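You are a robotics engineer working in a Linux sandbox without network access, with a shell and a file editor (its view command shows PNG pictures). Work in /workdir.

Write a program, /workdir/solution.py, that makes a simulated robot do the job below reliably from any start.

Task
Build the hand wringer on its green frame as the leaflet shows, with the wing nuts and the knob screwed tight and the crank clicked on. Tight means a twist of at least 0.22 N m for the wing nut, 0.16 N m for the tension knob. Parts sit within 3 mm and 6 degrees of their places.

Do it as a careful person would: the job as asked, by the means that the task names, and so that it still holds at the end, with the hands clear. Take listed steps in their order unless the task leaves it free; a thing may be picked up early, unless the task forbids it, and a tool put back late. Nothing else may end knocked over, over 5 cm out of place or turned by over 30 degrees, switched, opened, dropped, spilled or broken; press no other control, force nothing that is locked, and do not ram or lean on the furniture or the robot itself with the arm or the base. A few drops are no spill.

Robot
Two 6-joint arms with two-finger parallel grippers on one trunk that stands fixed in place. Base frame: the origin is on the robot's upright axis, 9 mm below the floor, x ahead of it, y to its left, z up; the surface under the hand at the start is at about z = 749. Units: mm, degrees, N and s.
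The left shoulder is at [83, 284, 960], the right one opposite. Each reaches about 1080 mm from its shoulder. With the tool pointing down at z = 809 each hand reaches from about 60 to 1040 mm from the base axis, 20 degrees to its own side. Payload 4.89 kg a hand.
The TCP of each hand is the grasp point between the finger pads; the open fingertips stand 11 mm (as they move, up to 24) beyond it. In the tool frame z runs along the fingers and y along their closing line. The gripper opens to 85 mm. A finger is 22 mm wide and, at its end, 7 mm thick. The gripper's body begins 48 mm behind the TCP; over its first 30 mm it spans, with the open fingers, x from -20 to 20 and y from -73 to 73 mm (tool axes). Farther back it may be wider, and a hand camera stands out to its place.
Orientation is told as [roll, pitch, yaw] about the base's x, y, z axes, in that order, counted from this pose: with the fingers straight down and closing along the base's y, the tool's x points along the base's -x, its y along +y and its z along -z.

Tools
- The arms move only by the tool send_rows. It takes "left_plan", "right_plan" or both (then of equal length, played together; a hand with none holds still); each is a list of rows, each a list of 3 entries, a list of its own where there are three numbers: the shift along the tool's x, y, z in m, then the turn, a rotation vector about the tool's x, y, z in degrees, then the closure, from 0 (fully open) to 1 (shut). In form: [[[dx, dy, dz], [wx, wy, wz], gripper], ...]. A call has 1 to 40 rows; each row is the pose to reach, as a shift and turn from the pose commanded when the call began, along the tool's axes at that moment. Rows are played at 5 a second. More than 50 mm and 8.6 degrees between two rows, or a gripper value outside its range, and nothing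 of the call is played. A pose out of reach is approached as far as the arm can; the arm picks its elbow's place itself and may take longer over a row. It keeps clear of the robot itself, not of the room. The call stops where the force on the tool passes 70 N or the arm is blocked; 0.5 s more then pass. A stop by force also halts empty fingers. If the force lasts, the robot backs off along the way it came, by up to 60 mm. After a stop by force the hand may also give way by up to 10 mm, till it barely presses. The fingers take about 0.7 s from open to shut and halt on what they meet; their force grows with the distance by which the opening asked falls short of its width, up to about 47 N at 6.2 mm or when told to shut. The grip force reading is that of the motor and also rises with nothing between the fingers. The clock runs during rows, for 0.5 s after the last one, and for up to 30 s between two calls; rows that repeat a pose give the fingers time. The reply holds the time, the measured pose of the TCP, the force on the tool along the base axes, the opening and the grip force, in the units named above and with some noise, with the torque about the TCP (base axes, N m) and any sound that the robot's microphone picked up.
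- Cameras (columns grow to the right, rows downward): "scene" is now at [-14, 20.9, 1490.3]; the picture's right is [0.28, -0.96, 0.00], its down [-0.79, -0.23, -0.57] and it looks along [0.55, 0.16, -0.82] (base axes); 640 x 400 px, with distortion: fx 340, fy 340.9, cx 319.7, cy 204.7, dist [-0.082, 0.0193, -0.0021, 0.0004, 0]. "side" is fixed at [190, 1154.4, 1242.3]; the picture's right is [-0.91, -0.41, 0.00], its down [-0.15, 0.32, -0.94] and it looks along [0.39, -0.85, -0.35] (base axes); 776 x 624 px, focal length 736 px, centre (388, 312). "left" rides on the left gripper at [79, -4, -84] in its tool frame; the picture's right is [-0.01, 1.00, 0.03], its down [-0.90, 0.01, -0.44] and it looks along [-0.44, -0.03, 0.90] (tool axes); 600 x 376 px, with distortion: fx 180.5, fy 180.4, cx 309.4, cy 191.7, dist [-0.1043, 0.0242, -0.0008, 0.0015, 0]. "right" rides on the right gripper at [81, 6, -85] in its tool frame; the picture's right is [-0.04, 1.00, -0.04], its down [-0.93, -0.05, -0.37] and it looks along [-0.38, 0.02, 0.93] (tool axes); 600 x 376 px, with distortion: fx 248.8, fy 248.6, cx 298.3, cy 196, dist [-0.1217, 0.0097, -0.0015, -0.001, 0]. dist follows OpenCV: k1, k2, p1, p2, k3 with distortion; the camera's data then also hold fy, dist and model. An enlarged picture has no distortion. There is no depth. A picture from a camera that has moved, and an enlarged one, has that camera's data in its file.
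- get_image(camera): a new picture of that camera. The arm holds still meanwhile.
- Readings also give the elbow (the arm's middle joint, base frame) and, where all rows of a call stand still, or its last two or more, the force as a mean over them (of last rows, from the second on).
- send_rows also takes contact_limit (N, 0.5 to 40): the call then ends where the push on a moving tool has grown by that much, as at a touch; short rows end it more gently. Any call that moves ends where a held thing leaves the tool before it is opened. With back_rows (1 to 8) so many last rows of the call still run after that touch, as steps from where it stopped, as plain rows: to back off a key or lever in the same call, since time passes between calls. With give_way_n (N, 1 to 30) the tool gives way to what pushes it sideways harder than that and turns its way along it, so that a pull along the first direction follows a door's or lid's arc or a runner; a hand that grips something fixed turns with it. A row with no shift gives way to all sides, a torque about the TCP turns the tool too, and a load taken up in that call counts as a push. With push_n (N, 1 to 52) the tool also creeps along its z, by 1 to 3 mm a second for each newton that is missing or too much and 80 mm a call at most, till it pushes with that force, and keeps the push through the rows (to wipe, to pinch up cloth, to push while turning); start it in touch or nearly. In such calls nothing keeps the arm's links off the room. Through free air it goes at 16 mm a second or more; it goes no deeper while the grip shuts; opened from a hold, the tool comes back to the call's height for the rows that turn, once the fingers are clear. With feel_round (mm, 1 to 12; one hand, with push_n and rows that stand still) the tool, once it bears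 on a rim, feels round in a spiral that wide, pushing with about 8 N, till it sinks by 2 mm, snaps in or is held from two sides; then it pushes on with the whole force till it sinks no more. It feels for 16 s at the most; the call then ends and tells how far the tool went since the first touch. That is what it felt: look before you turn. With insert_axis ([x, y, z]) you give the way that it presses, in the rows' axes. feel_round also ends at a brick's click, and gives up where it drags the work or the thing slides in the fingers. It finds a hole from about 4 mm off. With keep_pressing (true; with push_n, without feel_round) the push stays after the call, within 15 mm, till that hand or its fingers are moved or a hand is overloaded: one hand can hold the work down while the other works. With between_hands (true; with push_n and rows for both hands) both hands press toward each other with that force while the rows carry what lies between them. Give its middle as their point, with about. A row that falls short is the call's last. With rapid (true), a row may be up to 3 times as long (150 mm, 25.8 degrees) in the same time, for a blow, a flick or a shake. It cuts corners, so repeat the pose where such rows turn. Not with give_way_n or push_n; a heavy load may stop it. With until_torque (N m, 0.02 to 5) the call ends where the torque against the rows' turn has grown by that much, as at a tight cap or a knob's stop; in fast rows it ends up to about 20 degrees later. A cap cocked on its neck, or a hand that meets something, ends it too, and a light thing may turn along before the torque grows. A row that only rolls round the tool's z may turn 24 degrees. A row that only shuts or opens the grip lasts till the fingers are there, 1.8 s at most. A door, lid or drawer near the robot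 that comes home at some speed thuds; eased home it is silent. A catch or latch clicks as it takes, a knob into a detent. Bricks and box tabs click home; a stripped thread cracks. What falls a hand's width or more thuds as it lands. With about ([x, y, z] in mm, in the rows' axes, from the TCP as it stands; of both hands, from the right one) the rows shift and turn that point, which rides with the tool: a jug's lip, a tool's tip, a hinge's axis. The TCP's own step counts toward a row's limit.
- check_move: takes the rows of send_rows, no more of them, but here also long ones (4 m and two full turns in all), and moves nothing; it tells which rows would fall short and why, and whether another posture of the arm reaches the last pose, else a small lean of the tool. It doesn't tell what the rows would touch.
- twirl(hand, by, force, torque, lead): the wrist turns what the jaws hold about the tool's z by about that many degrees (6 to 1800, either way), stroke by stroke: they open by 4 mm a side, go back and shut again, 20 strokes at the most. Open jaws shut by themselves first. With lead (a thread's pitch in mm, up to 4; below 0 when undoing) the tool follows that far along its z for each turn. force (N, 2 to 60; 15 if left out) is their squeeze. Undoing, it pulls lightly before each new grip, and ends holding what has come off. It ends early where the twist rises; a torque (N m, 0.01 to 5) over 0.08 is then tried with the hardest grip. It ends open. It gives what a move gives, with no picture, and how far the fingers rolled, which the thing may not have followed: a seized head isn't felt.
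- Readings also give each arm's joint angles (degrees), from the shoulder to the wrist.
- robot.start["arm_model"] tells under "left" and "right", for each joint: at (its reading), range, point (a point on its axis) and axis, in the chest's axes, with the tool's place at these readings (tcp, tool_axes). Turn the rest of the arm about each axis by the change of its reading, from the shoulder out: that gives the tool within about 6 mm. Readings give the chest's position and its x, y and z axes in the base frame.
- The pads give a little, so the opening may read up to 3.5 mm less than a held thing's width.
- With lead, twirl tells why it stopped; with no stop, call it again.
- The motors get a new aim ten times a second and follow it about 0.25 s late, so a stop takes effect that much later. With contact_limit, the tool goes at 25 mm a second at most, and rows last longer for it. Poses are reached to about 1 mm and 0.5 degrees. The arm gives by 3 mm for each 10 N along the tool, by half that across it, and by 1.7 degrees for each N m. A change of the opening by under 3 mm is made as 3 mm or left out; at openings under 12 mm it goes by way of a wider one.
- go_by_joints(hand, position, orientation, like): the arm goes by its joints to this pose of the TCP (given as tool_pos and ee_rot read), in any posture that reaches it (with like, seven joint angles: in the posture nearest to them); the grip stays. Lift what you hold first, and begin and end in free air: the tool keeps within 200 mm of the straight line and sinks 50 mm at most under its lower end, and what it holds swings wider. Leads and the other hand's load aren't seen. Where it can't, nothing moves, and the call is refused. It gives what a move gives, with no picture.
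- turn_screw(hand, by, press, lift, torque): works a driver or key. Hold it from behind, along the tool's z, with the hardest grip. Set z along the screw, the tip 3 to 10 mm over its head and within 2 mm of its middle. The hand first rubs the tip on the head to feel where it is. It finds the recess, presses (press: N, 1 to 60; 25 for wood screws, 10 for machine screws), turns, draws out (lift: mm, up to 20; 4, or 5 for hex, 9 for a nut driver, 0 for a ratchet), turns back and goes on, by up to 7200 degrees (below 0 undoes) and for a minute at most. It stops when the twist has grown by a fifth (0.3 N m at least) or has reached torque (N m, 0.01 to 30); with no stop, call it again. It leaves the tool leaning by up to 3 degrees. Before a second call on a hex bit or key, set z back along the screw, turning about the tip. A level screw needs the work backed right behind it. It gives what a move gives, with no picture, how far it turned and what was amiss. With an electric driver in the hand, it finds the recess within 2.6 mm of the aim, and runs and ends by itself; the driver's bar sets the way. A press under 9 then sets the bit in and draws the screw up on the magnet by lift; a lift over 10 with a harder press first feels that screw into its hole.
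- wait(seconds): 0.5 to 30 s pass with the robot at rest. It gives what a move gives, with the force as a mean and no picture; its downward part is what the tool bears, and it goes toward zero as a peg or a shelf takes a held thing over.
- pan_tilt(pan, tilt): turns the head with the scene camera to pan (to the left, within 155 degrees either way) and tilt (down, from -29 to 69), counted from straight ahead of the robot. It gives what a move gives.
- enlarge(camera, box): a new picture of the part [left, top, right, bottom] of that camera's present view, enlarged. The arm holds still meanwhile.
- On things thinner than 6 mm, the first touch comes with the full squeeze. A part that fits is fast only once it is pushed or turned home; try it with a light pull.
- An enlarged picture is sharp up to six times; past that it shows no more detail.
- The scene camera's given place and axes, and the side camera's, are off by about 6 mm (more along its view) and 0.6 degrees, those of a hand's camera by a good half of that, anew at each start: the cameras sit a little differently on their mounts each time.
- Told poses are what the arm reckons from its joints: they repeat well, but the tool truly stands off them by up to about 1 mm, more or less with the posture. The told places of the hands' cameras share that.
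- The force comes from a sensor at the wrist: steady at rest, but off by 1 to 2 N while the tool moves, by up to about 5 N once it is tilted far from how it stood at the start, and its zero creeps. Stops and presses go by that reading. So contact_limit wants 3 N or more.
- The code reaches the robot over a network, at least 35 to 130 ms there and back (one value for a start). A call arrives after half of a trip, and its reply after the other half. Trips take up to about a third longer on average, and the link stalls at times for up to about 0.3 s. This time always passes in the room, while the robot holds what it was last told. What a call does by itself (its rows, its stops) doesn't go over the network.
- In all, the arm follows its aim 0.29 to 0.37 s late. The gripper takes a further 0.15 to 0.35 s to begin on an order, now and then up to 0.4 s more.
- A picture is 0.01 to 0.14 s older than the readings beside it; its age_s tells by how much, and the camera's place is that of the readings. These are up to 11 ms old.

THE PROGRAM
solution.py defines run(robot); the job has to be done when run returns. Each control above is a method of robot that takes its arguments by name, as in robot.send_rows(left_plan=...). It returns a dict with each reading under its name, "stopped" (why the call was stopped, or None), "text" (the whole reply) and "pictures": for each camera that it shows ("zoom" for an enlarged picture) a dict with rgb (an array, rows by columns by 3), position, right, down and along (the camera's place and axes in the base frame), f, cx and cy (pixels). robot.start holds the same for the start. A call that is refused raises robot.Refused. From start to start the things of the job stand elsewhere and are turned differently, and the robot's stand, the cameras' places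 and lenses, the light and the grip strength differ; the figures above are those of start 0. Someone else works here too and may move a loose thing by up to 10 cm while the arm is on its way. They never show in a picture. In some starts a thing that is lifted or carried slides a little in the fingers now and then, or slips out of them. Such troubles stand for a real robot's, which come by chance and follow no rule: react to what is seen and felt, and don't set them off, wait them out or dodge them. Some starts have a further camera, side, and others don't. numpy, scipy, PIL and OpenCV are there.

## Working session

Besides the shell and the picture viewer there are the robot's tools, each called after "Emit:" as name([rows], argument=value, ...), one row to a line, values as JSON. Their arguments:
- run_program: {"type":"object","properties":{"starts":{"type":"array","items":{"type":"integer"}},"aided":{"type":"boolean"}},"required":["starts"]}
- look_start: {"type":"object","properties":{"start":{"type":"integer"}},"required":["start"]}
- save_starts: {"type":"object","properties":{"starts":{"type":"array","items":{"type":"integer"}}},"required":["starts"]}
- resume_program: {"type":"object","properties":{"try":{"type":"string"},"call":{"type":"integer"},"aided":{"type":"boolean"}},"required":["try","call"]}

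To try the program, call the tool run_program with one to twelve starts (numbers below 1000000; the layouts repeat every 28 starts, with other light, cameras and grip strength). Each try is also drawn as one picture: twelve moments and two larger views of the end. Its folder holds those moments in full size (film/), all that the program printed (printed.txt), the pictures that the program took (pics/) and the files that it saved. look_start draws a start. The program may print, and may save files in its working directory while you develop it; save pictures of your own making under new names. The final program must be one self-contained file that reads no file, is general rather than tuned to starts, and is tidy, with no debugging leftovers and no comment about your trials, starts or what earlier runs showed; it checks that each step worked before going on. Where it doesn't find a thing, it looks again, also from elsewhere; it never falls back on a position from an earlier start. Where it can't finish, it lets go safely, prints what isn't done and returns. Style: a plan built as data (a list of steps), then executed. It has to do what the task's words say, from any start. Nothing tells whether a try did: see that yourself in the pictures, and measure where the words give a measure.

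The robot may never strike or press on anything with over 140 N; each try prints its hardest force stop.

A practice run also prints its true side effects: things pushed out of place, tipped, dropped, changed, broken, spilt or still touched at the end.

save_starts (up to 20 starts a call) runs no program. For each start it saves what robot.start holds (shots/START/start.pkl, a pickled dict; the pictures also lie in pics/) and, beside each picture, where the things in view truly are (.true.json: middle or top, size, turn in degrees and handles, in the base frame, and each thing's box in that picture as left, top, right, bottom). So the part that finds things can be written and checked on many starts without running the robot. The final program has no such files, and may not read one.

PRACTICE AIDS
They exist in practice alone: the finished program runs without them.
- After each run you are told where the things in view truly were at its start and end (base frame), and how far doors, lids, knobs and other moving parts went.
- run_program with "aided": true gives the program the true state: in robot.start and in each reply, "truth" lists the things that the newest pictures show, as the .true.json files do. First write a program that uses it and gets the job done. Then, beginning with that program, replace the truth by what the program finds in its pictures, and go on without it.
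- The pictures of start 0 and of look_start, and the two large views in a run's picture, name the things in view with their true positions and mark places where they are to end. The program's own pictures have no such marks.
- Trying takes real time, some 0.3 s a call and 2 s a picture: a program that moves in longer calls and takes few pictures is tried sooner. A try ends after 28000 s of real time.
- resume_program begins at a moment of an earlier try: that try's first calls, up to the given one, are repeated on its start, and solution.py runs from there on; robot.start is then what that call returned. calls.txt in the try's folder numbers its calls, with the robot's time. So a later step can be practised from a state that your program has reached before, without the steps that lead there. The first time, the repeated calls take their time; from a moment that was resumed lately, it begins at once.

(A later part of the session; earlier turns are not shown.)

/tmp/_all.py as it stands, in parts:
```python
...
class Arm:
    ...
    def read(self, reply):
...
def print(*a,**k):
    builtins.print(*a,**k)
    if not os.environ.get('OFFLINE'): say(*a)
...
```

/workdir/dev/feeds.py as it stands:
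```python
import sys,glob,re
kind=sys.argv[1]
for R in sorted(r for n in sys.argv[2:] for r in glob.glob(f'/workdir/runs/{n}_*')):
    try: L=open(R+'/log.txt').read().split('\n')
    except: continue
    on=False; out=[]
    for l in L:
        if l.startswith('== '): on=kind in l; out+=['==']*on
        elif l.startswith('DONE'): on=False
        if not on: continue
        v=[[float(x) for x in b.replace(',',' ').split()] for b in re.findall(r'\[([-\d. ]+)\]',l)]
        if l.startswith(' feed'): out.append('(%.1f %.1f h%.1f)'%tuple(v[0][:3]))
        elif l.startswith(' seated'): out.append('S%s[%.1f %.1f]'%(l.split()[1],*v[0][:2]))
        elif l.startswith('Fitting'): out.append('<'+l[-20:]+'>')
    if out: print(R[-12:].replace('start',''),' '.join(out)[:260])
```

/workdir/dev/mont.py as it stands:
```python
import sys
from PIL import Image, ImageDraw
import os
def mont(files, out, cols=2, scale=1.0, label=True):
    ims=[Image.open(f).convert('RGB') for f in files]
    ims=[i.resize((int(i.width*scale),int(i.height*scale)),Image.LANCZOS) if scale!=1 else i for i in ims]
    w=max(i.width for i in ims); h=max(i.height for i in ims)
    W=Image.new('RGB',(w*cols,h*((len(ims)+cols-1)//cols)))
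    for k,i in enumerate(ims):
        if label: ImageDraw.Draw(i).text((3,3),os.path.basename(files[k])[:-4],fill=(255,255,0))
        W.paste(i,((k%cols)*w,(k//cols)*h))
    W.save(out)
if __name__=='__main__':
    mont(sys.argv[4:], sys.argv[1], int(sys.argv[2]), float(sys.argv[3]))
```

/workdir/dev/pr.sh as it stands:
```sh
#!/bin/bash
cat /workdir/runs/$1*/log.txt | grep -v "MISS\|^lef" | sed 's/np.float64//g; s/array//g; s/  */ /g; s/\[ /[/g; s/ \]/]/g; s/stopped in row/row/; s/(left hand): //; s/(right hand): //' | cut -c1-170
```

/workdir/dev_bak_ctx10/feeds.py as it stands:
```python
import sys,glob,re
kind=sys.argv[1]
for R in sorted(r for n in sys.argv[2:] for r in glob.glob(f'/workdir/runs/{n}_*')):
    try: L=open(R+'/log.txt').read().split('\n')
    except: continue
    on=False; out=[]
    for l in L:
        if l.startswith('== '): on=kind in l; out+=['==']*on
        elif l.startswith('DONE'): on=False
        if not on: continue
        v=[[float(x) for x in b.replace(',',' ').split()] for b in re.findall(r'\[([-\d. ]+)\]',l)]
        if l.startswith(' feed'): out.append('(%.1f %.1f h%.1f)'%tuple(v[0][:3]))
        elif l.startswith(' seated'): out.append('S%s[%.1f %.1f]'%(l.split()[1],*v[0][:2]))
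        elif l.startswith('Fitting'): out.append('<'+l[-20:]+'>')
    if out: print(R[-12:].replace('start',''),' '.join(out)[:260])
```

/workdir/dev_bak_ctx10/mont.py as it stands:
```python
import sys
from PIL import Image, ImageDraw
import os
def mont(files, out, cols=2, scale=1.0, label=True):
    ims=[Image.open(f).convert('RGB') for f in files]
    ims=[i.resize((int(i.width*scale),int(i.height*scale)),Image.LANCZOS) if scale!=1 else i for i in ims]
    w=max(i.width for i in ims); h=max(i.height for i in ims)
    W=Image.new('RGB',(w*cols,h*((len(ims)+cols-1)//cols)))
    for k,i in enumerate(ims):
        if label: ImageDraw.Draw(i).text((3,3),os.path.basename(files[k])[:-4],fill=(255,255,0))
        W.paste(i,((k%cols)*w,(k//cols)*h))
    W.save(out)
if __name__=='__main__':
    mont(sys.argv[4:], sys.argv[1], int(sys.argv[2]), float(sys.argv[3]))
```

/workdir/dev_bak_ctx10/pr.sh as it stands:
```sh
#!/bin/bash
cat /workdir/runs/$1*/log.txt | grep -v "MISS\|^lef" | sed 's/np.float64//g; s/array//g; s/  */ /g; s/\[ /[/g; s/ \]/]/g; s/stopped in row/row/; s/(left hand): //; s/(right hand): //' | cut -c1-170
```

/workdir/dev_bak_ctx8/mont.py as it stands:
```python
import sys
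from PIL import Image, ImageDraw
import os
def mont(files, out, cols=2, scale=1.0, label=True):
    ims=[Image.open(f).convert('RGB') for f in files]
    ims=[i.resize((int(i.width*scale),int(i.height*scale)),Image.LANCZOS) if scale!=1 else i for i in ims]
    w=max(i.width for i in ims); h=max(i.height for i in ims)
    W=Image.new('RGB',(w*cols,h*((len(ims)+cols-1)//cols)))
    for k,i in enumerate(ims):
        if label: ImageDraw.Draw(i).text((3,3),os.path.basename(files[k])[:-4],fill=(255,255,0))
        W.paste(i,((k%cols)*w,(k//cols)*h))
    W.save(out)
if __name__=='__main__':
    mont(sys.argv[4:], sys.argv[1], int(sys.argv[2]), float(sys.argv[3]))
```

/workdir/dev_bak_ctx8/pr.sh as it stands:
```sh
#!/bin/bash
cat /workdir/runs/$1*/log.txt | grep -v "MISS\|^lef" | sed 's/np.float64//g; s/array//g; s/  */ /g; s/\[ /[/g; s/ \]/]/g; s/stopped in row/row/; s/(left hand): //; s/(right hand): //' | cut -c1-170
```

Emit:
run_program(starts=[224,225,226,227,228,229,232,236], aided=true)

```text
start 224: the program ran to its end; ended at 1440 s after 655 calls; force stops 0; side effects: none; picture: runs/038_start224/film.png
truly, at the start (base frame, mm): drip pan middle [509.0, 210.0, 760.0], turned -100.0 degrees; pale bearing block middle [497.0, 344.0, 761.0], turned -136.0 degrees; dark bearing block middle [507.0, 478.0, 766.0], turned 172.0 degrees; coil spring middle [351.0, 46.0, 763.0], turned -152.0 degrees; feed board middle [596.0, -159.0, 755.0], turned -10.0 degrees; pale bearing block middle [546.0, 84.0, 761.0], turned 33.0 degrees; dark bearing block middle [657.0, -34.0, 766.0], turned 129.0 degrees; coil spring middle [432.0, 54.0, 763.0], turned -59.0 degrees; feed board middle [526.0, -272.0, 755.0], turned 21.0 degrees; grey roller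 middle [727.0, 588.0, 780.0], turned 103.0 degrees; white roller middle [699.0, 664.0, 780.0], turned 103.0 degrees; pressure bar middle [812.0, 331.0, 755.0], turned 156.0 degrees; top bridge middle [398.0, 227.0, 759.0], turned -95.0 degrees; gear guard middle [552.0, 415.0, 803.0], turned -83.0 degrees; wing nut middle [448.0, -109.0, 758.0], turned -13.0 degrees; wing nut middle [327.0, -303.0, 758.0], turned 42.0 degrees
truly, at the end (base frame, mm): drip pan middle [621.0, 219.0, 768.0], turned 83.0 degrees; pale bearing block middle [632.0, 323.0, 819.0], turned -97.0 degrees; dark bearing block middle [632.0, 323.0, 894.0], turned 83.0 degrees; coil spring middle [633.0, 323.0, 914.0], turned -128.0 degrees; feed board middle [681.0, 211.0, 835.0], turned -97.0 degrees; pale bearing block middle [608.0, 115.0, 819.0], turned -97.0 degrees; dark bearing block middle [609.0, 115.0, 894.0], turned 84.0 degrees; coil spring middle [609.0, 115.0, 914.0], turned -20.0 degrees; feed board middle [560.0, 225.0, 835.0], turned 83.0 degrees; grey roller middle [621.0, 217.0, 831.0], turned -7.0 degrees; white roller middle [623.0, 227.0, 876.0], turned -7.0 degrees; pressure bar middle [622.0, 218.0, 934.0], turned 84.0 degrees; top bridge middle [621.0, 219.0, 957.0], turned -96.0 degrees; gear guard middle [636.0, 350.0, 853.0], turned -96.0 degrees; wing nut middle [635.0, 111.0, 970.0], turned 158.0 degrees; wing nut middle [607.0, 326.0, 970.0], turned 147.0 degrees
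Fitting the drip pan: the drip pan slipped from the fingers.
Fitting the dark bearing block: the dark bearing block slipped from the fingers.
Fitting the coil spring: the fingers did not close on the coil spring.
Fitting the tension knob: the tension knob has to be taken in another way.
The wringer is built.

start 225: the program ran to its end; ended at 1309 s after 598 calls; force stops 0; side effects: none; picture: runs/038_start225/film.png
truly, at the start (base frame, mm): drip pan middle [634.0, 144.0, 743.0], turned -75.0 degrees; pale bearing block middle [495.0, 325.0, 743.0], turned 81.0 degrees; dark bearing block middle [671.0, -85.0, 749.0], turned 41.0 degrees; coil spring middle [869.0, 153.0, 746.0], turned -150.0 degrees; feed board middle [821.0, -130.0, 738.0], turned 66.0 degrees; pale bearing block middle [675.0, -416.0, 743.0], turned -54.0 degrees; dark bearing block middle [571.0, -90.0, 749.0], turned -167.0 degrees; coil spring middle [637.0, -520.0, 746.0], turned 110.0 degrees; feed board middle [714.0, 288.0, 738.0], turned -176.0 degrees; grey roller middle [652.0, 429.0, 763.0], turned 125.0 degrees; white roller middle [598.0, 489.0, 763.0], turned 125.0 degrees; pressure bar middle [786.0, -313.0, 738.0], turned -176.0 degrees; top bridge middle [558.0, 79.0, 742.0], turned -80.0 degrees; gear guard middle [497.0, 259.0, 786.0], turned -31.0 degrees; wing nut middle [786.0, -446.0, 741.0], turned -117.0 degrees; wing nut middle [528.0, -237.0, 741.0], turned 77.0 degrees
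truly, at the end (base frame, mm): drip pan middle [748.0, 59.0, 751.0], turned -83.0 degrees; pale bearing block middle [759.0, -45.0, 801.0], turned 97.0 degrees; dark bearing block middle [760.0, -45.0, 877.0], turned -83.0 degrees; coil spring middle [735.0, 163.0, 897.0], turned -114.0 degrees; feed board middle [808.0, 66.0, 818.0], turned -83.0 degrees; pale bearing block middle [735.0, 163.0, 801.0], turned -83.0 degrees; dark bearing block middle [736.0, 163.0, 877.0], turned -83.0 degrees; coil spring middle [760.0, -45.0, 897.0], turned 132.0 degrees; feed board middle [687.0, 51.0, 818.0], turned 97.0 degrees; grey roller middle [749.0, 57.0, 814.0], turned 7.0 degrees; white roller middle [747.0, 67.0, 859.0], turned 6.0 degrees; pressure bar middle [749.0, 59.0, 917.0], turned -83.0 degrees; top bridge middle [748.0, 58.0, 940.0], turned -83.0 degrees; gear guard middle [733.0, 191.0, 836.0], turned -83.0 degrees; wing nut middle [786.0, -43.0, 953.0], turned -166.0 degrees; wing nut middle [710.0, 160.0, 953.0], turned 159.0 degrees
The wringer is built.

start 226: the program ran to its end; ended at 1136 s after 525 calls; force stops 0; side effects: none; picture: runs/038_start226/film.png
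truly, at the start (base frame, mm): drip pan middle [656.0, 209.0, 753.0], turned -123.0 degrees; pale bearing block middle [620.0, 356.0, 753.0], turned -69.0 degrees; dark bearing block middle [402.0, 174.0, 759.0], turned -119.0 degrees; coil spring middle [301.0, -265.0, 756.0], turned 150.0 degrees; feed board middle [519.0, -131.0, 748.0], turned 12.0 degrees; pale bearing block middle [327.0, 7.0, 753.0], turned -143.0 degrees; dark bearing block middle [538.0, 67.0, 759.0], turned 130.0 degrees; coil spring middle [293.0, -83.0, 756.0], turned 124.0 degrees; feed board middle [489.0, -239.0, 748.0], turned 179.0 degrees; grey roller middle [611.0, 592.0, 773.0], turned 91.0 degrees; white roller middle [600.0, 672.0, 773.0], turned 91.0 degrees; pressure bar middle [582.0, 446.0, 748.0], turned -14.0 degrees; top bridge middle [311.0, 188.0, 752.0], turned -89.0 degrees; gear guard middle [486.0, 397.0, 796.0], turned -104.0 degrees; wing nut middle [422.0, -322.0, 751.0], turned 65.0 degrees; wing nut middle [440.0, 274.0, 751.0], turned -41.0 degrees
truly, at the end (base frame, mm): drip pan middle [540.0, 216.0, 761.0], turned -92.0 degrees; pale bearing block middle [543.0, 322.0, 811.0], turned -92.0 degrees; dark bearing block middle [543.0, 322.0, 887.0], turned -92.0 degrees; coil spring middle [535.0, 112.0, 907.0], turned 133.0 degrees; feed board middle [479.0, 219.0, 828.0], turned 88.0 degrees; pale bearing block middle [535.0, 112.0, 811.0], turned -92.0 degrees; dark bearing block middle [535.0, 112.0, 887.0], turned 88.0 degrees; coil spring middle [543.0, 323.0, 907.0], turned -179.0 degrees; feed board middle [600.0, 214.0, 828.0], turned -92.0 degrees; grey roller middle [540.0, 215.0, 823.0], turned -2.0 degrees; white roller middle [541.0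, 225.0, 869.0], turned -2.0 degrees; pressure bar middle [540.0, 216.0, 927.0], turned -92.0 degrees; top bridge middle [540.0, 217.0, 950.0], turned -92.0 degrees; gear guard middle [545.0, 349.0, 846.0], turned -92.0 degrees; wing nut middle [562.0, 110.0, 963.0], turned 165.0 degrees; wing nut middle [518.0, 322.0, 963.0], turned -67.0 degrees
The wringer is built.

start 227: the program ran to its end; ended at 1210 s after 556 calls; force stops 0; side effects: none; picture: runs/038_start227/film.png
truly, at the start (base frame, mm): drip pan middle [489.0, 112.0, 748.0], turned 98.0 degrees; pale bearing block middle [647.0, 363.0, 749.0], turned -135.0 degrees; dark bearing block middle [618.0, -84.0, 754.0], turned -20.0 degrees; coil spring middle [370.0, -363.0, 751.0], turned 17.0 degrees; feed board middle [582.0, -194.0, 743.0], turned -9.0 degrees; pale bearing block middle [336.0, -43.0, 749.0], turned -142.0 degrees; dark bearing block middle [355.0, -146.0, 754.0], turned -43.0 degrees; coil spring middle [395.0, -231.0, 751.0], turned 116.0 degrees; feed board middle [520.0, -265.0, 743.0], turned -11.0 degrees; grey roller middle [679.0, 472.0, 768.0], turned 75.0 degrees; white roller middle [682.0, 555.0, 768.0], turned 74.0 degrees; pressure bar middle [674.0, 198.0, 743.0], turned 95.0 degrees; top bridge middle [373.0, 162.0, 747.0], turned -98.0 degrees; gear guard middle [484.0, 396.0, 791.0], turned -139.0 degrees; wing nut middle [485.0, 536.0, 746.0], turned 6.0 degrees; wing nut middle [433.0, 8.0, 746.0], turned 97.0 degrees
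truly, at the end (base frame, mm): drip pan middle [583.0, 162.0, 756.0], turned 86.0 degrees; pale bearing block middle [574.0, 58.0, 807.0], turned -94.0 degrees; dark bearing block middle [574.0, 58.0, 882.0], turned -94.0 degrees; coil spring middle [575.0, 57.0, 902.0], turned 29.0 degrees; feed board middle [642.0, 158.0, 823.0], turned 86.0 degrees; pale bearing block middle [589.0, 267.0, 807.0], turned -94.0 degrees; dark bearing block middle [589.0, 267.0, 882.0], turned 86.0 degrees; coil spring middle [589.0, 267.0, 902.0], turned 156.0 degrees; feed board middle [522.0, 166.0, 823.0], turned 86.0 degrees; grey roller middle [583.0, 160.0, 819.0], turned -4.0 degrees; white roller middle [583.0, 170.0, 865.0], turned -4.0 degrees; pressure bar middle [583.0, 161.0, 922.0], turned -94.0 degrees; top bridge middle [582.0, 162.0, 945.0], turned -94.0 degrees; gear guard middle [591.0, 295.0, 841.0], turned -94.0 degrees; wing nut middle [563.0, 268.0, 958.0], turned -67.0 degrees; wing nut middle [601.0, 55.0, 958.0], turned 77.0 degrees
Fitting the gear guard: the gear guard has to be taken in another way.
The wringer is built.

start 228: the program ran to its end; ended at 1234 s after 587 calls; force stops 0; side effects: none; picture: runs/038_start228/film.png
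truly, at the start (base frame, mm): drip pan middle [448.0, 164.0, 758.0], turned -106.0 degrees; pale bearing block middle [355.0, 509.0, 758.0], turned -123.0 degrees; dark bearing block middle [376.0, -91.0, 764.0], turned 20.0 degrees; coil spring middle [340.0, 2.0, 761.0], turned 130.0 degrees; feed board middle [517.0, -215.0, 753.0], turned 165.0 degrees; pale bearing block middle [683.0, 93.0, 758.0], turned 149.0 degrees; dark bearing block middle [744.0, 283.0, 764.0], turned 68.0 degrees; coil spring middle [648.0, -42.0, 761.0], turned -151.0 degrees; feed board middle [479.0, -347.0, 753.0], turned 164.0 degrees; grey roller middle [608.0, 635.0, 777.0], turned -94.0 degrees; white roller middle [613.0, 554.0, 777.0], turned -94.0 degrees; pressure bar middle [591.0, 431.0, 753.0], turned 15.0 degrees; top bridge middle [342.0, 156.0, 757.0], turned -91.0 degrees; gear guard middle [433.0, 316.0, 801.0], turned -23.0 degrees; wing nut middle [487.0, -2.0, 756.0], turned -151.0 degrees; wing nut middle [493.0, 59.0, 756.0], turned -31.0 degrees
truly, at the end (base frame, mm): drip pan middle [581.0, 170.0, 766.0], turned 89.0 degrees; pale bearing block middle [583.0, 275.0, 816.0], turned -91.0 degrees; dark bearing block middle [579.0, 65.0, 891.0], turned 89.0 degrees; coil spring middle [584.0, 275.0, 911.0], turned 158.0 degrees; feed board middle [642.0, 168.0, 833.0], turned 89.0 degrees; pale bearing block middle [580.0, 65.0, 816.0], turned -91.0 degrees; dark bearing block middle [583.0, 275.0, 891.0], turned 89.0 degrees; coil spring middle [579.0, 65.0, 911.0], turned 177.0 degrees; feed board middle [522.0, 172.0, 833.0], turned -91.0 degrees; grey roller middle [581.0, 168.0, 828.0], turned -1.0 degrees; white roller middle [582.0, 178.0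, 874.0], turned -1.0 degrees; pressure bar middle [581.0, 170.0, 931.0], turned -91.0 degrees; top bridge middle [581.0, 170.0, 955.0], turned -91.0 degrees; gear guard middle [583.0, 303.0, 851.0], turned -91.0 degrees; wing nut middle [605.0, 64.0, 968.0], turned 85.0 degrees; wing nut middle [557.0, 275.0, 968.0], turned 113.0 degrees
The wringer is built.

start 229: the program ran to its end; ended at 1287 s after 574 calls; force stops 0; side effects: none; picture: runs/038_start229/film.png
truly, at the start (base frame, mm): drip pan middle [466.0, 215.0, 757.0], turned 92.0 degrees; pale bearing block middle [315.0, -352.0, 757.0], turned -33.0 degrees; dark bearing block middle [381.0, -20.0, 763.0], turned -30.0 degrees; coil spring middle [384.0, -139.0, 760.0], turned 46.0 degrees; feed board middle [565.0, -168.0, 752.0], turned 6.0 degrees; pale bearing block middle [669.0, 55.0, 757.0], turned -14.0 degrees; dark bearing block middle [556.0, 347.0, 763.0], turned -16.0 degrees; coil spring middle [449.0, 70.0, 760.0], turned -21.0 degrees; feed board middle [719.0, 362.0, 752.0], turned 146.0 degrees; grey roller middle [456.0, 583.0, 777.0], turned -91.0 degrees; white roller middle [472.0, 504.0, 777.0], turned -91.0 degrees; pressure bar middle [497.0, -313.0, 752.0], turned 172.0 degrees; top bridge middle [356.0, 155.0, 756.0], turned -94.0 degrees; gear guard middle [361.0, 357.0, 800.0], turned 159.0 degrees; wing nut middle [413.0, -107.0, 755.0], turned -170.0 degrees; wing nut middle [309.0, -79.0, 755.0], turned 6.0 degrees
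truly, at the end (base frame, mm): drip pan middle [573.0, 137.0, 765.0], turned -94.0 degrees; pale bearing block middle [581.0, 242.0, 815.0], turned 86.0 degrees; dark bearing block middle [565.0, 32.0, 891.0], turned -94.0 degrees; coil spring middle [566.0, 32.0, 910.0], turned 11.0 degrees; feed board middle [633.0, 132.0, 832.0], turned 86.0 degrees; pale bearing block middle [564.0, 32.0, 815.0], turned 86.0 degrees; dark bearing block middle [581.0, 242.0, 891.0], turned 86.0 degrees; coil spring middle [582.0, 242.0, 910.0], turned 4.0 degrees; feed board middle [512.0, 141.0, 832.0], turned 86.0 degrees; grey roller middle [574.0, 135.0, 828.0], turned -4.0 degrees; white roller middle [573.0, 145.0, 873.0], turned -4.0 degrees; pressure bar middle [573.0, 136.0, 930.0], turned -95.0 degrees; top bridge middle [574.0, 137.0, 954.0], turned -95.0 degrees; gear guard middle [583.0, 269.0, 850.0], turned -94.0 degrees; wing nut middle [555.0, 243.0, 967.0], turned -71.0 degrees; wing nut middle [591.0, 30.0, 967.0], turned 57.0 degrees
Fitting the coil spring: the coil spring does not show in its place.
The wringer is built.

start 232: the program ran to its end; ended at 1265 s after 607 calls; force stops 0; side effects: none; picture: runs/038_start232/film.png
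truly, at the start (base frame, mm): drip pan middle [543.0, 204.0, 759.0], turned -88.0 degrees; pale bearing block middle [422.0, -402.0, 760.0], turned -94.0 degrees; dark bearing block middle [460.0, -355.0, 765.0], turned 37.0 degrees; coil spring middle [509.0, 7.0, 762.0], turned -98.0 degrees; feed board middle [578.0, -276.0, 754.0], turned 20.0 degrees; pale bearing block middle [428.0, 392.0, 760.0], turned 79.0 degrees; dark bearing block middle [473.0, -4.0, 765.0], turned -165.0 degrees; coil spring middle [735.0, 11.0, 762.0], turned -13.0 degrees; feed board middle [633.0, 333.0, 754.0], turned 167.0 degrees; grey roller middle [636.0, 424.0, 779.0], turned 83.0 degrees; white roller middle [637.0, 505.0, 779.0], turned 83.0 degrees; pressure bar middle [647.0, -384.0, 754.0], turned 21.0 degrees; top bridge middle [433.0, 146.0, 758.0], turned -91.0 degrees; gear guard middle [739.0, 588.0, 802.0], turned 24.0 degrees; wing nut middle [413.0, -126.0, 757.0], turned -133.0 degrees; wing nut middle [447.0, 346.0, 757.0], turned 19.0 degrees
truly, at the end (base frame, mm): drip pan middle [629.0, 99.0, 767.0], turned -94.0 degrees; pale bearing block middle [622.0, -6.0, 818.0], turned -94.0 degrees; dark bearing block middle [637.0, 204.0, 893.0], turned 86.0 degrees; coil spring middle [636.0, 203.0, 913.0], turned -87.0 degrees; feed board middle [690.0, 94.0, 834.0], turned 86.0 degrees; pale bearing block middle [636.0, 204.0, 818.0], turned 86.0 degrees; dark bearing block middle [623.0, -6.0, 893.0], turned 86.0 degrees; coil spring middle [623.0, -7.0, 913.0], turned 13.0 degrees; feed board middle [569.0, 102.0, 834.0], turned 86.0 degrees; grey roller middle [630.0, 97.0, 830.0], turned -4.0 degrees; white roller middle [631.0, 107.0, 876.0],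 turned -4.0 degrees; pressure bar middle [630.0, 99.0, 933.0], turned 86.0 degrees; top bridge middle [629.0, 99.0, 956.0], turned -94.0 degrees; gear guard middle [639.0, 231.0, 852.0], turned -94.0 degrees; wing nut middle [649.0, -8.0, 969.0], turned -23.0 degrees; wing nut middle [610.0, 205.0, 969.0], turned 91.0 degrees
The wringer is built.

start 236: the program ran to its end; ended at 1237 s after 572 calls; force stops 0; side effects: none; picture: runs/038_start236/film.png
truly, at the start (base frame, mm): drip pan middle [546.0, 256.0, 761.0], turned -85.0 degrees; pale bearing block middle [395.0, -232.0, 761.0], turned -93.0 degrees; dark bearing block middle [531.0, 409.0, 767.0], turned 47.0 degrees; coil spring middle [507.0, -243.0, 764.0], turned -73.0 degrees; feed board middle [671.0, -135.0, 756.0], turned 6.0 degrees; pale bearing block middle [450.0, 40.0, 761.0], turned 83.0 degrees; dark bearing block middle [596.0, 478.0, 767.0], turned 40.0 degrees; coil spring middle [516.0, 110.0, 764.0], turned -11.0 degrees; feed board middle [637.0, -272.0, 756.0], turned -41.0 degrees; grey roller middle [683.0, 605.0, 780.0], turned 80.0 degrees; white roller middle [687.0, 685.0, 780.0], turned 80.0 degrees; pressure bar middle [748.0, 483.0, 756.0], turned 173.0 degrees; top bridge middle [443.0, 220.0, 760.0], turned -93.0 degrees; gear guard middle [770.0, 405.0, 804.0], turned 51.0 degrees; wing nut middle [456.0, -12.0, 759.0], turned 133.0 degrees; wing nut middle [530.0, 69.0, 759.0], turned -24.0 degrees
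truly, at the end (base frame, mm): drip pan middle [666.0, 229.0, 769.0], turned 86.0 degrees; pale bearing block middle [671.0, 334.0, 819.0], turned -94.0 degrees; dark bearing block middle [671.0, 334.0, 895.0], turned 86.0 degrees; coil spring middle [659.0, 125.0, 914.0], turned -76.0 degrees; feed board middle [605.0, 232.0, 836.0], turned 86.0 degrees; pale bearing block middle [658.0, 124.0, 819.0], turned 87.0 degrees; dark bearing block middle [658.0, 124.0, 895.0], turned 86.0 degrees; coil spring middle [672.0, 334.0, 914.0], turned 16.0 degrees; feed board middle [724.0, 224.0, 836.0], turned -94.0 degrees; grey roller middle [666.0, 227.0, 831.0], turned -4.0 degrees; white roller middle [665.0, 236.0, 877.0], turned -4.0 degrees; pressure bar middle [666.0, 229.0, 934.0], turned 86.0 degrees; top bridge middle [666.0, 228.0, 958.0], turned -93.0 degrees; gear guard middle [674.0, 362.0, 854.0], turned -93.0 degrees; wing nut middle [685.0, 122.0, 971.0], turned 81.0 degrees; wing nut middle [646.0, 335.0, 971.0], turned 111.0 degrees
The wringer is built.
```

```bash
cd /workdir/dev; python3 near.py 038 | sed 's/ | MISS//g; s/gear:hidden | //g'; python3 feeds.py "gear guard" 038; python3 nuts.py 038 | cut -c1-160
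```

```text
038_224 cal4.95 | HEARD:thud | SLIP(47 dz171) | drip:seat 0.64/3.39 | drip:seat 0.54/2.75 | HEARD:thud | SLIP(170 dz264) | dark:seat 0.34/0.77 | dark:seat 0.22/0.58 | loc coil 0.58 | loc coil 0.56 | coil:seat 0.66/1.73 | coil:f(3,2) | T0.35@0.7 | T0.44@0.3 | T0.29@1.5 | push T -2.69 36N snap
038_225 cal5.16 | coil:seat 0.63/0.93 | top:seat 0.93/1.93 | T0.43@1.1 | T0.36@-0.2 | T0.26@1.7 | push T -2.85 39N snap
038_226 cal2.99 | T0.38@0.4 | T0.35@-0.1 | T0.25@1.6 | square 0.64 | push T -2.72 33N snap
038_227 MISS | cal3.8 | coil:seat 0.64/1.15 | loc coil 0.54 | gear:f(9,-1) | T0.35@1.2 | loc wing 0.27 | T0.44@0.4 | T0.25@1.5 | square 0.69 | push T -2.27 25N snap
038_228 cal2.25 | survey [('pale bearing block', (0.47))] [] | coil:seat 0.65/0.72 | gear:guide 0.59 | wing:f(15,14,15,16,8) | T0.43@1.1 | loc wing 0.24 | T0.37@-0.3 | T0.27@0.8 | push T -2.01 32N snap
038_229 cal4.85 | loc coil 0.58 | coil:seat 0.39/1.08 | coil:seat 0.39/0.77 | coil:seat 0.69/0.93 | gear:f(9,-0) | T0.48@1.4 | T0.50@-0.1 | T0.29@1.1 | square 0.68 | push T -2.57 32N snap
038_232 cal2.98 | loc coil 0.6 | T0.39@0.9 | T0.49@0.6 | T0.25@1.2 | push T -3.02 35N snap | crank:f(14,13,13,11,12,11,-0)
038_236 cal1.9 | survey [('wing nut', (0.48))] [] | grey:f(66,-0) | loc coil 0.58 | loc coil 0.6 | gear:f(9,-1) | T0.38@1.4 | loc wing 0.25 | T0.45@0.0 | T0.25@1.4 | push T -2.2 31N snap
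038_224 == (0.6 0.4 h-0.1) S0.98[-0.1 -0.4]
038_225 == (1.0 0.3 h-0.3) S0.92[-0.6 -0.4]
038_226 == (0.4 0.1 h-0.3) S0.99[0.4 -0.7]
038_227 == (0.0 -0.5 h9.5) (-0.3 1.0 h-0.8) S1.0[-0.4 -0.0]
038_228 == (0.5 -0.5 h-0.2) S0.93[-0.3 -0.2]
038_229 == (0.7 -0.3 h9.3) (0.4 1.6 h-0.3) S0.95[-0.9 0.1]
038_232 == (0.4 -0.2 h-0.2) S0.92[0.3 -0.5]
038_236 == (0.0 -0.4 h9.2) (-0.1 0.8 h-0.6) S1.0[-0.4 0.1]
038_224 g40.0 ==r4 f t | g40.0 ==r4 f t |
038_225 g40.0 ==r4 f t | g40.0 ==r4 f t |
038_226 g39.9 ==l4 f t | g39.9 ==r4 f t |
038_227 g40.0 ==l4 f t | R[0. 0.59 0.81] g40.0 sd g40.0 ==l0 f t |
038_228 g39.9 ==l5 f f f f f t | R[0. 0.59 0.81] g39.9 sd g39.9 ==l0 f t |
038_229 g40.0 ==l4 f t | g40.0 ==l5 f t |
038_232 g40.0 ==l4 f t | g40.0 ==l5 f t |
038_236 g40.2 ==l4 f t | R[0. 0.59 0.81] g40.2 sd g40.2 ==l0 f t |
```

View /workdir/runs/038_start226/film.png

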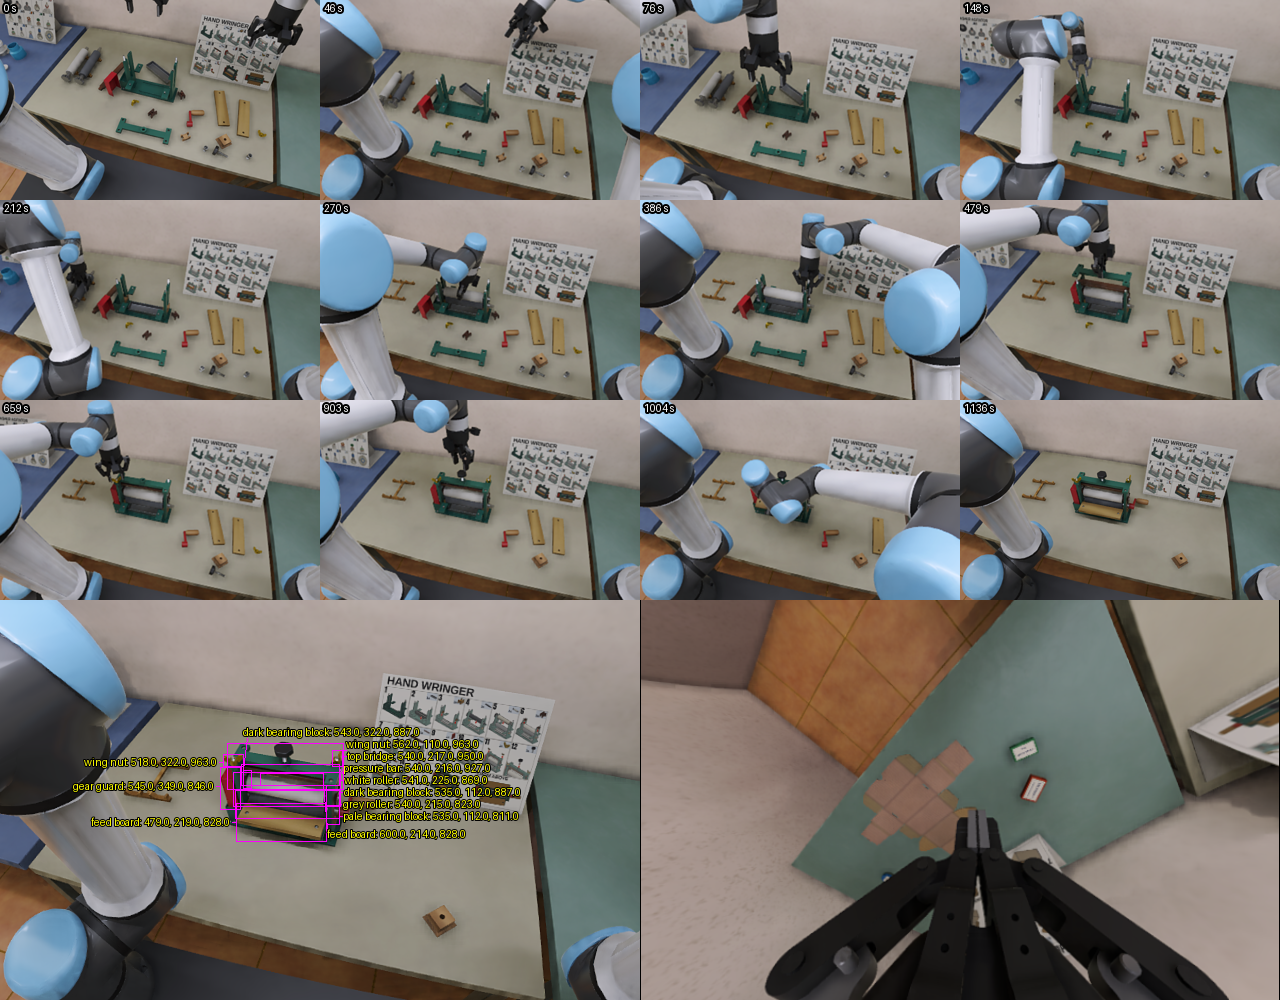

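```bash
cd /workdir/runs && python3 ../dev/mont.py /tmp/a.jpg 3 0.7 $(ls 038_start224/*seated_drip* | head -3) $(ls 038_start229/*seated_coil* | tail -3); cd ../dev; ./pr.sh 038_start232 | grep -B6 -A18 "== crank" | sed 's/in hand \[[^]]*\]/ih/' | grep -v "^ ih"; ./pr.sh 038_start228 | grep -m1 -A14 "== wing" | sed 's/in hand \[[^]]*\]/ih/'
```

```text
 seated 0.92 0.76 [0.32 -0.31 -0.13 0.26 -0.39 -0.06] TRUE[0.4 0.1 -0.2]
DONE feed board 545 1168.7 1244 87
 square 0.71 [0.56 -2.45 0.49 0.11 2.64 0.02]
 locate crank right 0.96 [0.01 0.53 0.28 0.02 0. -0.52]
 grip False 25.6 26 [-0.21 -0.21 0.01 -0. -0.08 -0.09] [-0.3 0. 1.]
 locate crank right 0.86 [-0.6 -0.33 0.24 0.01 -0. 0.05]
== crank right 0.5 [0.56 -122.95 82.49 0.11 2.64 0.02]
 feed True [-0.49 -14.45 1.24 0.01 0.47 0.58] [-0.7 -0.7 0.1] [0.12 -0.04 0.06] None
 feed True [0.32 -12.64 0.48 0.2 0.23 0.23] [0.1 -0.2 -0.4] [0.05 0.04 0.04] None
 feed True [-1.32 -12.53 0.96 -0.06 -0.05 0.38] [-0.2 -0.7 -0.1] [0.02 -0.03 0.06] None
 feed True [-0.04 -11.22 1.6 0.02 0.04 0.25] [0.4 -2.3 0.] [0.13 -0.03 0.07] None
 feed True [0.7 -11.88 1.38 0.02 0.1 0.46] [-1.4 -2.1 0.7] [0.13 0.02 0.18] None
 feed True [-1.1 -11.32 1.47 -0.18 0.06 0.3] [-0.8 -2.2 -0.3] [0.12 -0.02 0.14] None
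 feed False [0.36 0.46 2.6 0.26 0.29 -0.29] [-0.7 -0.5 -0.7] [0.08 -0.12 0.02] None
 let go 38.4 [-0.4 -0.9 0.] None
 HEARD 600 snap
 pushed True -3.02 [-8.2 -34. -1.2] snap
== wing nut left 4.53 (([25.59, -46.41, 0.]), 28.87420842630425)
 ih 0.91 [-1.27 -0.48 2.31 -0.16 1.14 0.14 0.29] TRUE[-1.9 -1.3 1.]
 guide 0.95 [-0.11 -0.13 -0.18 -0. -0. 0.]
 feed True [0.58 -0.24 14.73 -0.64 -0.14 -4.94] [-0.9 0.2 -1.4] [0.05 -0.23 -0.17] None
 ih 0.97 [0.62 0.28 -0.52 0.19 -5.11 -0.17 -0.12] TRUE[-0.7 -0.7 0.3]
 feed True [0.44 -0.58 14.28 -0.15 0.03 -5.53] [-1.1 0.5 -1.1] [-0.01 -0.24 -0.23] None
 ih 0.92 [0.3 0.1 -0.28 -0.12 -3.22 -0.04 -0.06] TRUE[0.2 -0.7 0.6]
 feed True [-0.26 -0.7 14.55 -0.06 -0.31 -4.84] [-1.2 2.9 0.6] [0.06 -0.14 -0.11] None
 ih 0.96 [0.07 -0.03 -0.11 0.17 0.13 -0.15 -0.01] TRUE[-0.2 -0.3 0.2]
 feed True [0.11 1.17 16.14 -0.25 -0.09 -5.25] [-0.5 0.5 -0.2] [0. -0.23 -0.2] None
 ih 0.96 [-0.03 -0.01 0.05 0.1 -0.04 -0.05 0.01] TRUE[0.2 -1.3 0.3]
 feed True [0.46 -1.23 7.73 -0.28 -0.13 -5.25] [-0.8 0.9 -0.3] [-0.04 -0.15 -0.19] None
 turned [-0.35 -1.39 7.51 -0.23 -0.03 -54.95] [3.5 1.7 3.3] [0.01 0.03 0.01]
 let go 52.8 [-0.5 -0.6 0.1] None
 seen 0.99 [-0.17 -0.14 7.18 0.02 0.02 70.05] TRUE[0.3 -0.1 0.6]
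```

View /tmp/a.jpg

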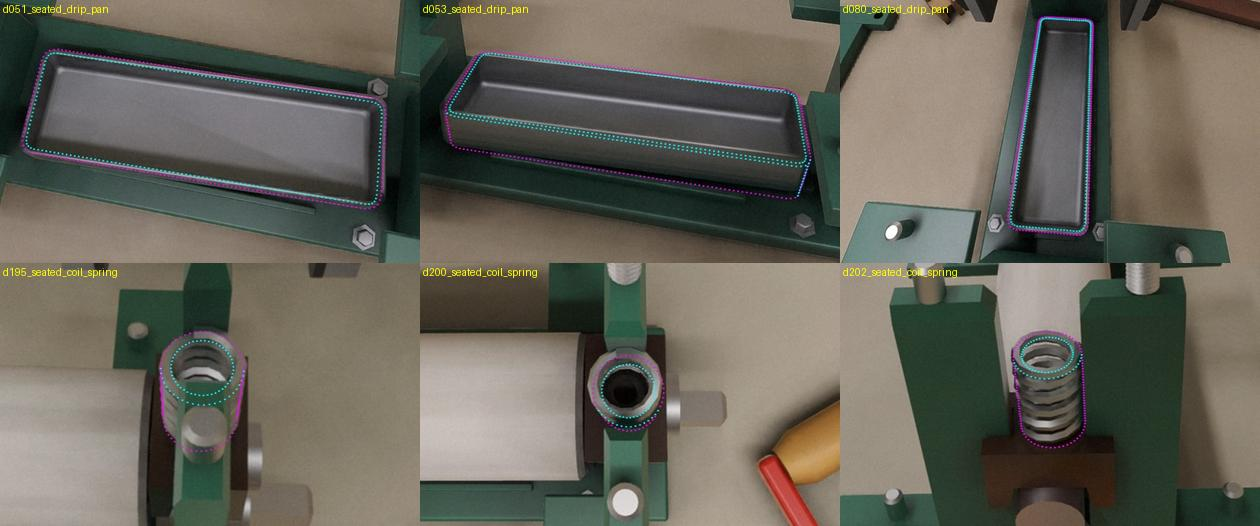

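```bash
cd /workdir/dev && cat > slips2.py <<'E'
import sys,glob,re,math
for R in sorted(r for n in sys.argv[1:] for r in glob.glob(f'/workdir/runs/{n}_*')):
    try: L=open(R+'/log.txt').read().split('\n')
    except: continue
    for i,l in enumerate(L):
        if l.startswith('  SLIP'):
            v=[[float(x) for x in b.split()] for b in re.findall(r'\[([-\d. ]+)\]',l)]
            if len(v)<2: continue
            name=next((m for m in L[i:] if m.startswith('Fitting')),'').split(':')[0][12:]
            if 'nut' in name and v[-1][2]<40: continue
            end=None
            for m in L[i+1:]:
                if m.startswith(' inspect'): end=m
                if m.startswith((' locate','DONE','SKIP','relay','draw')): break
            else: m='none'
            e=[float(x) for x in re.findall(r'\[([-\d. ]+)\]',end)[0].split()] if end else None
            print(R[-3:],name[:12].ljust(12),'xy %3.0f dz %3.0f'%(math.hypot(*v[-1][:2]),v[-1][2]),'at %4.0f %4.0f'%tuple(v[-2][:2]),'ran %3.0f'%math.hypot(e[0]-v[-2][0],e[1]-v[-2][1]) if e else '', m[:8])
E
python3 slips2.py 031 032 033 034 035 037 038
```

```text
200 gear guard   xy  75 dz 293 at  509  312 ran 161 relay ge
200 crank        xy  30 dz  58 at  573  -96 ran  30  locate 
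201 tension knob xy  36 dz  54 at  366 -146 ran 394 SKIPPED 
208 feed board   xy 506 dz 111 at  736  225  DONE fee
204              xy  16 dz  59 at  390 -130 ran  16  locate 
204              xy  15 dz  60 at  390  -99  none
209 drip pan     xy  22 dz  64 at  431  278 ran  21  locate 
209 grey roller  xy  12 dz 259 at  538  670 ran  33  locate 
209 coil spring  xy   0 dz  67 at  300  145 ran  16  locate 
209 feed board   xy   1 dz  70 at  517  -64 ran   0  locate 
212 feed board   xy 346 dz 214 at  419  175 ran  32  locate 
213 coil spring  xy 122 dz 267 at  390  -69 ran 244  locate 
213 coil spring  xy  11 dz  65 at  524  112 ran 202 SKIPPED 
213 gear guard   xy   4 dz  99 at  496  277 ran 101 relay to
213 wing nut     xy 233 dz 259 at  591   19 ran 159 relay wi
216 wing nut     xy  13 dz 220 at  749 -180 ran 101 draw out
216 wing nut     xy 491 dz 233 at  813  144  DONE win
216 wing nut     xy 420 dz 263 at  784   79  DONE win
216 feed board   xy  75 dz  63 at  857 -141 ran  73 relay fe
216 feed board   xy   9 dz 207 at  776 -164 ran  12  locate 
217 pale bearing xy 150 dz 260 at  683  136 ran 152 relay pa
217 coil spring  xy   1 dz 259 at  594   -7 ran 152  locate 
217 wing nut     xy  12 dz  41 at  577   22 ran  68 relay wi
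218 wing nut     xy 204 dz 230 at  810  109  DONE win
218 wing nut     xy 185 dz 260 at  792  104  DONE win
220 pale bearing xy  90 dz 259 at  527   24 ran 307 relay pa
220 wing nut     xy 203 dz 234 at  517   48 ran 179 SKIPPED 
220 wing nut     xy 181 dz 264 at  540   49 ran 187 SKIPPED 
221 wing nut     xy  14 dz  47 at  578   61 ran 104 relay wi
222 wing nut     xy 209 dz 233 at  584  125  DONE win
222 wing nut     xy 188 dz 262 at  564  133  DONE win
223 wing nut     xy 215 dz 234 at  607   92  DONE win
223 wing nut     xy 190 dz 264 at  584  104  DONE win
233 pressure bar xy   1 dz  65 at  678 -128 ran   2  locate 
233 top bridge   xy   0 dz  61 at  580  107 ran   2  locate 
233 feed board   xy   0 dz  68 at  854  368 ran   1  locate 
231 grey roller  xy  12 dz  56 at  730  476 ran  11  locate 
231 feed board   xy   0 dz  62 at  738  346 ran   1  locate 
234 pressure bar xy   0 dz  66 at  737  536 ran   6  locate 
224 drip pan     xy 120 dz 171 at  624  240 ran  22  locate 
224 dark bearing xy 118 dz 264 at  621   78 ran  92 relay da
```

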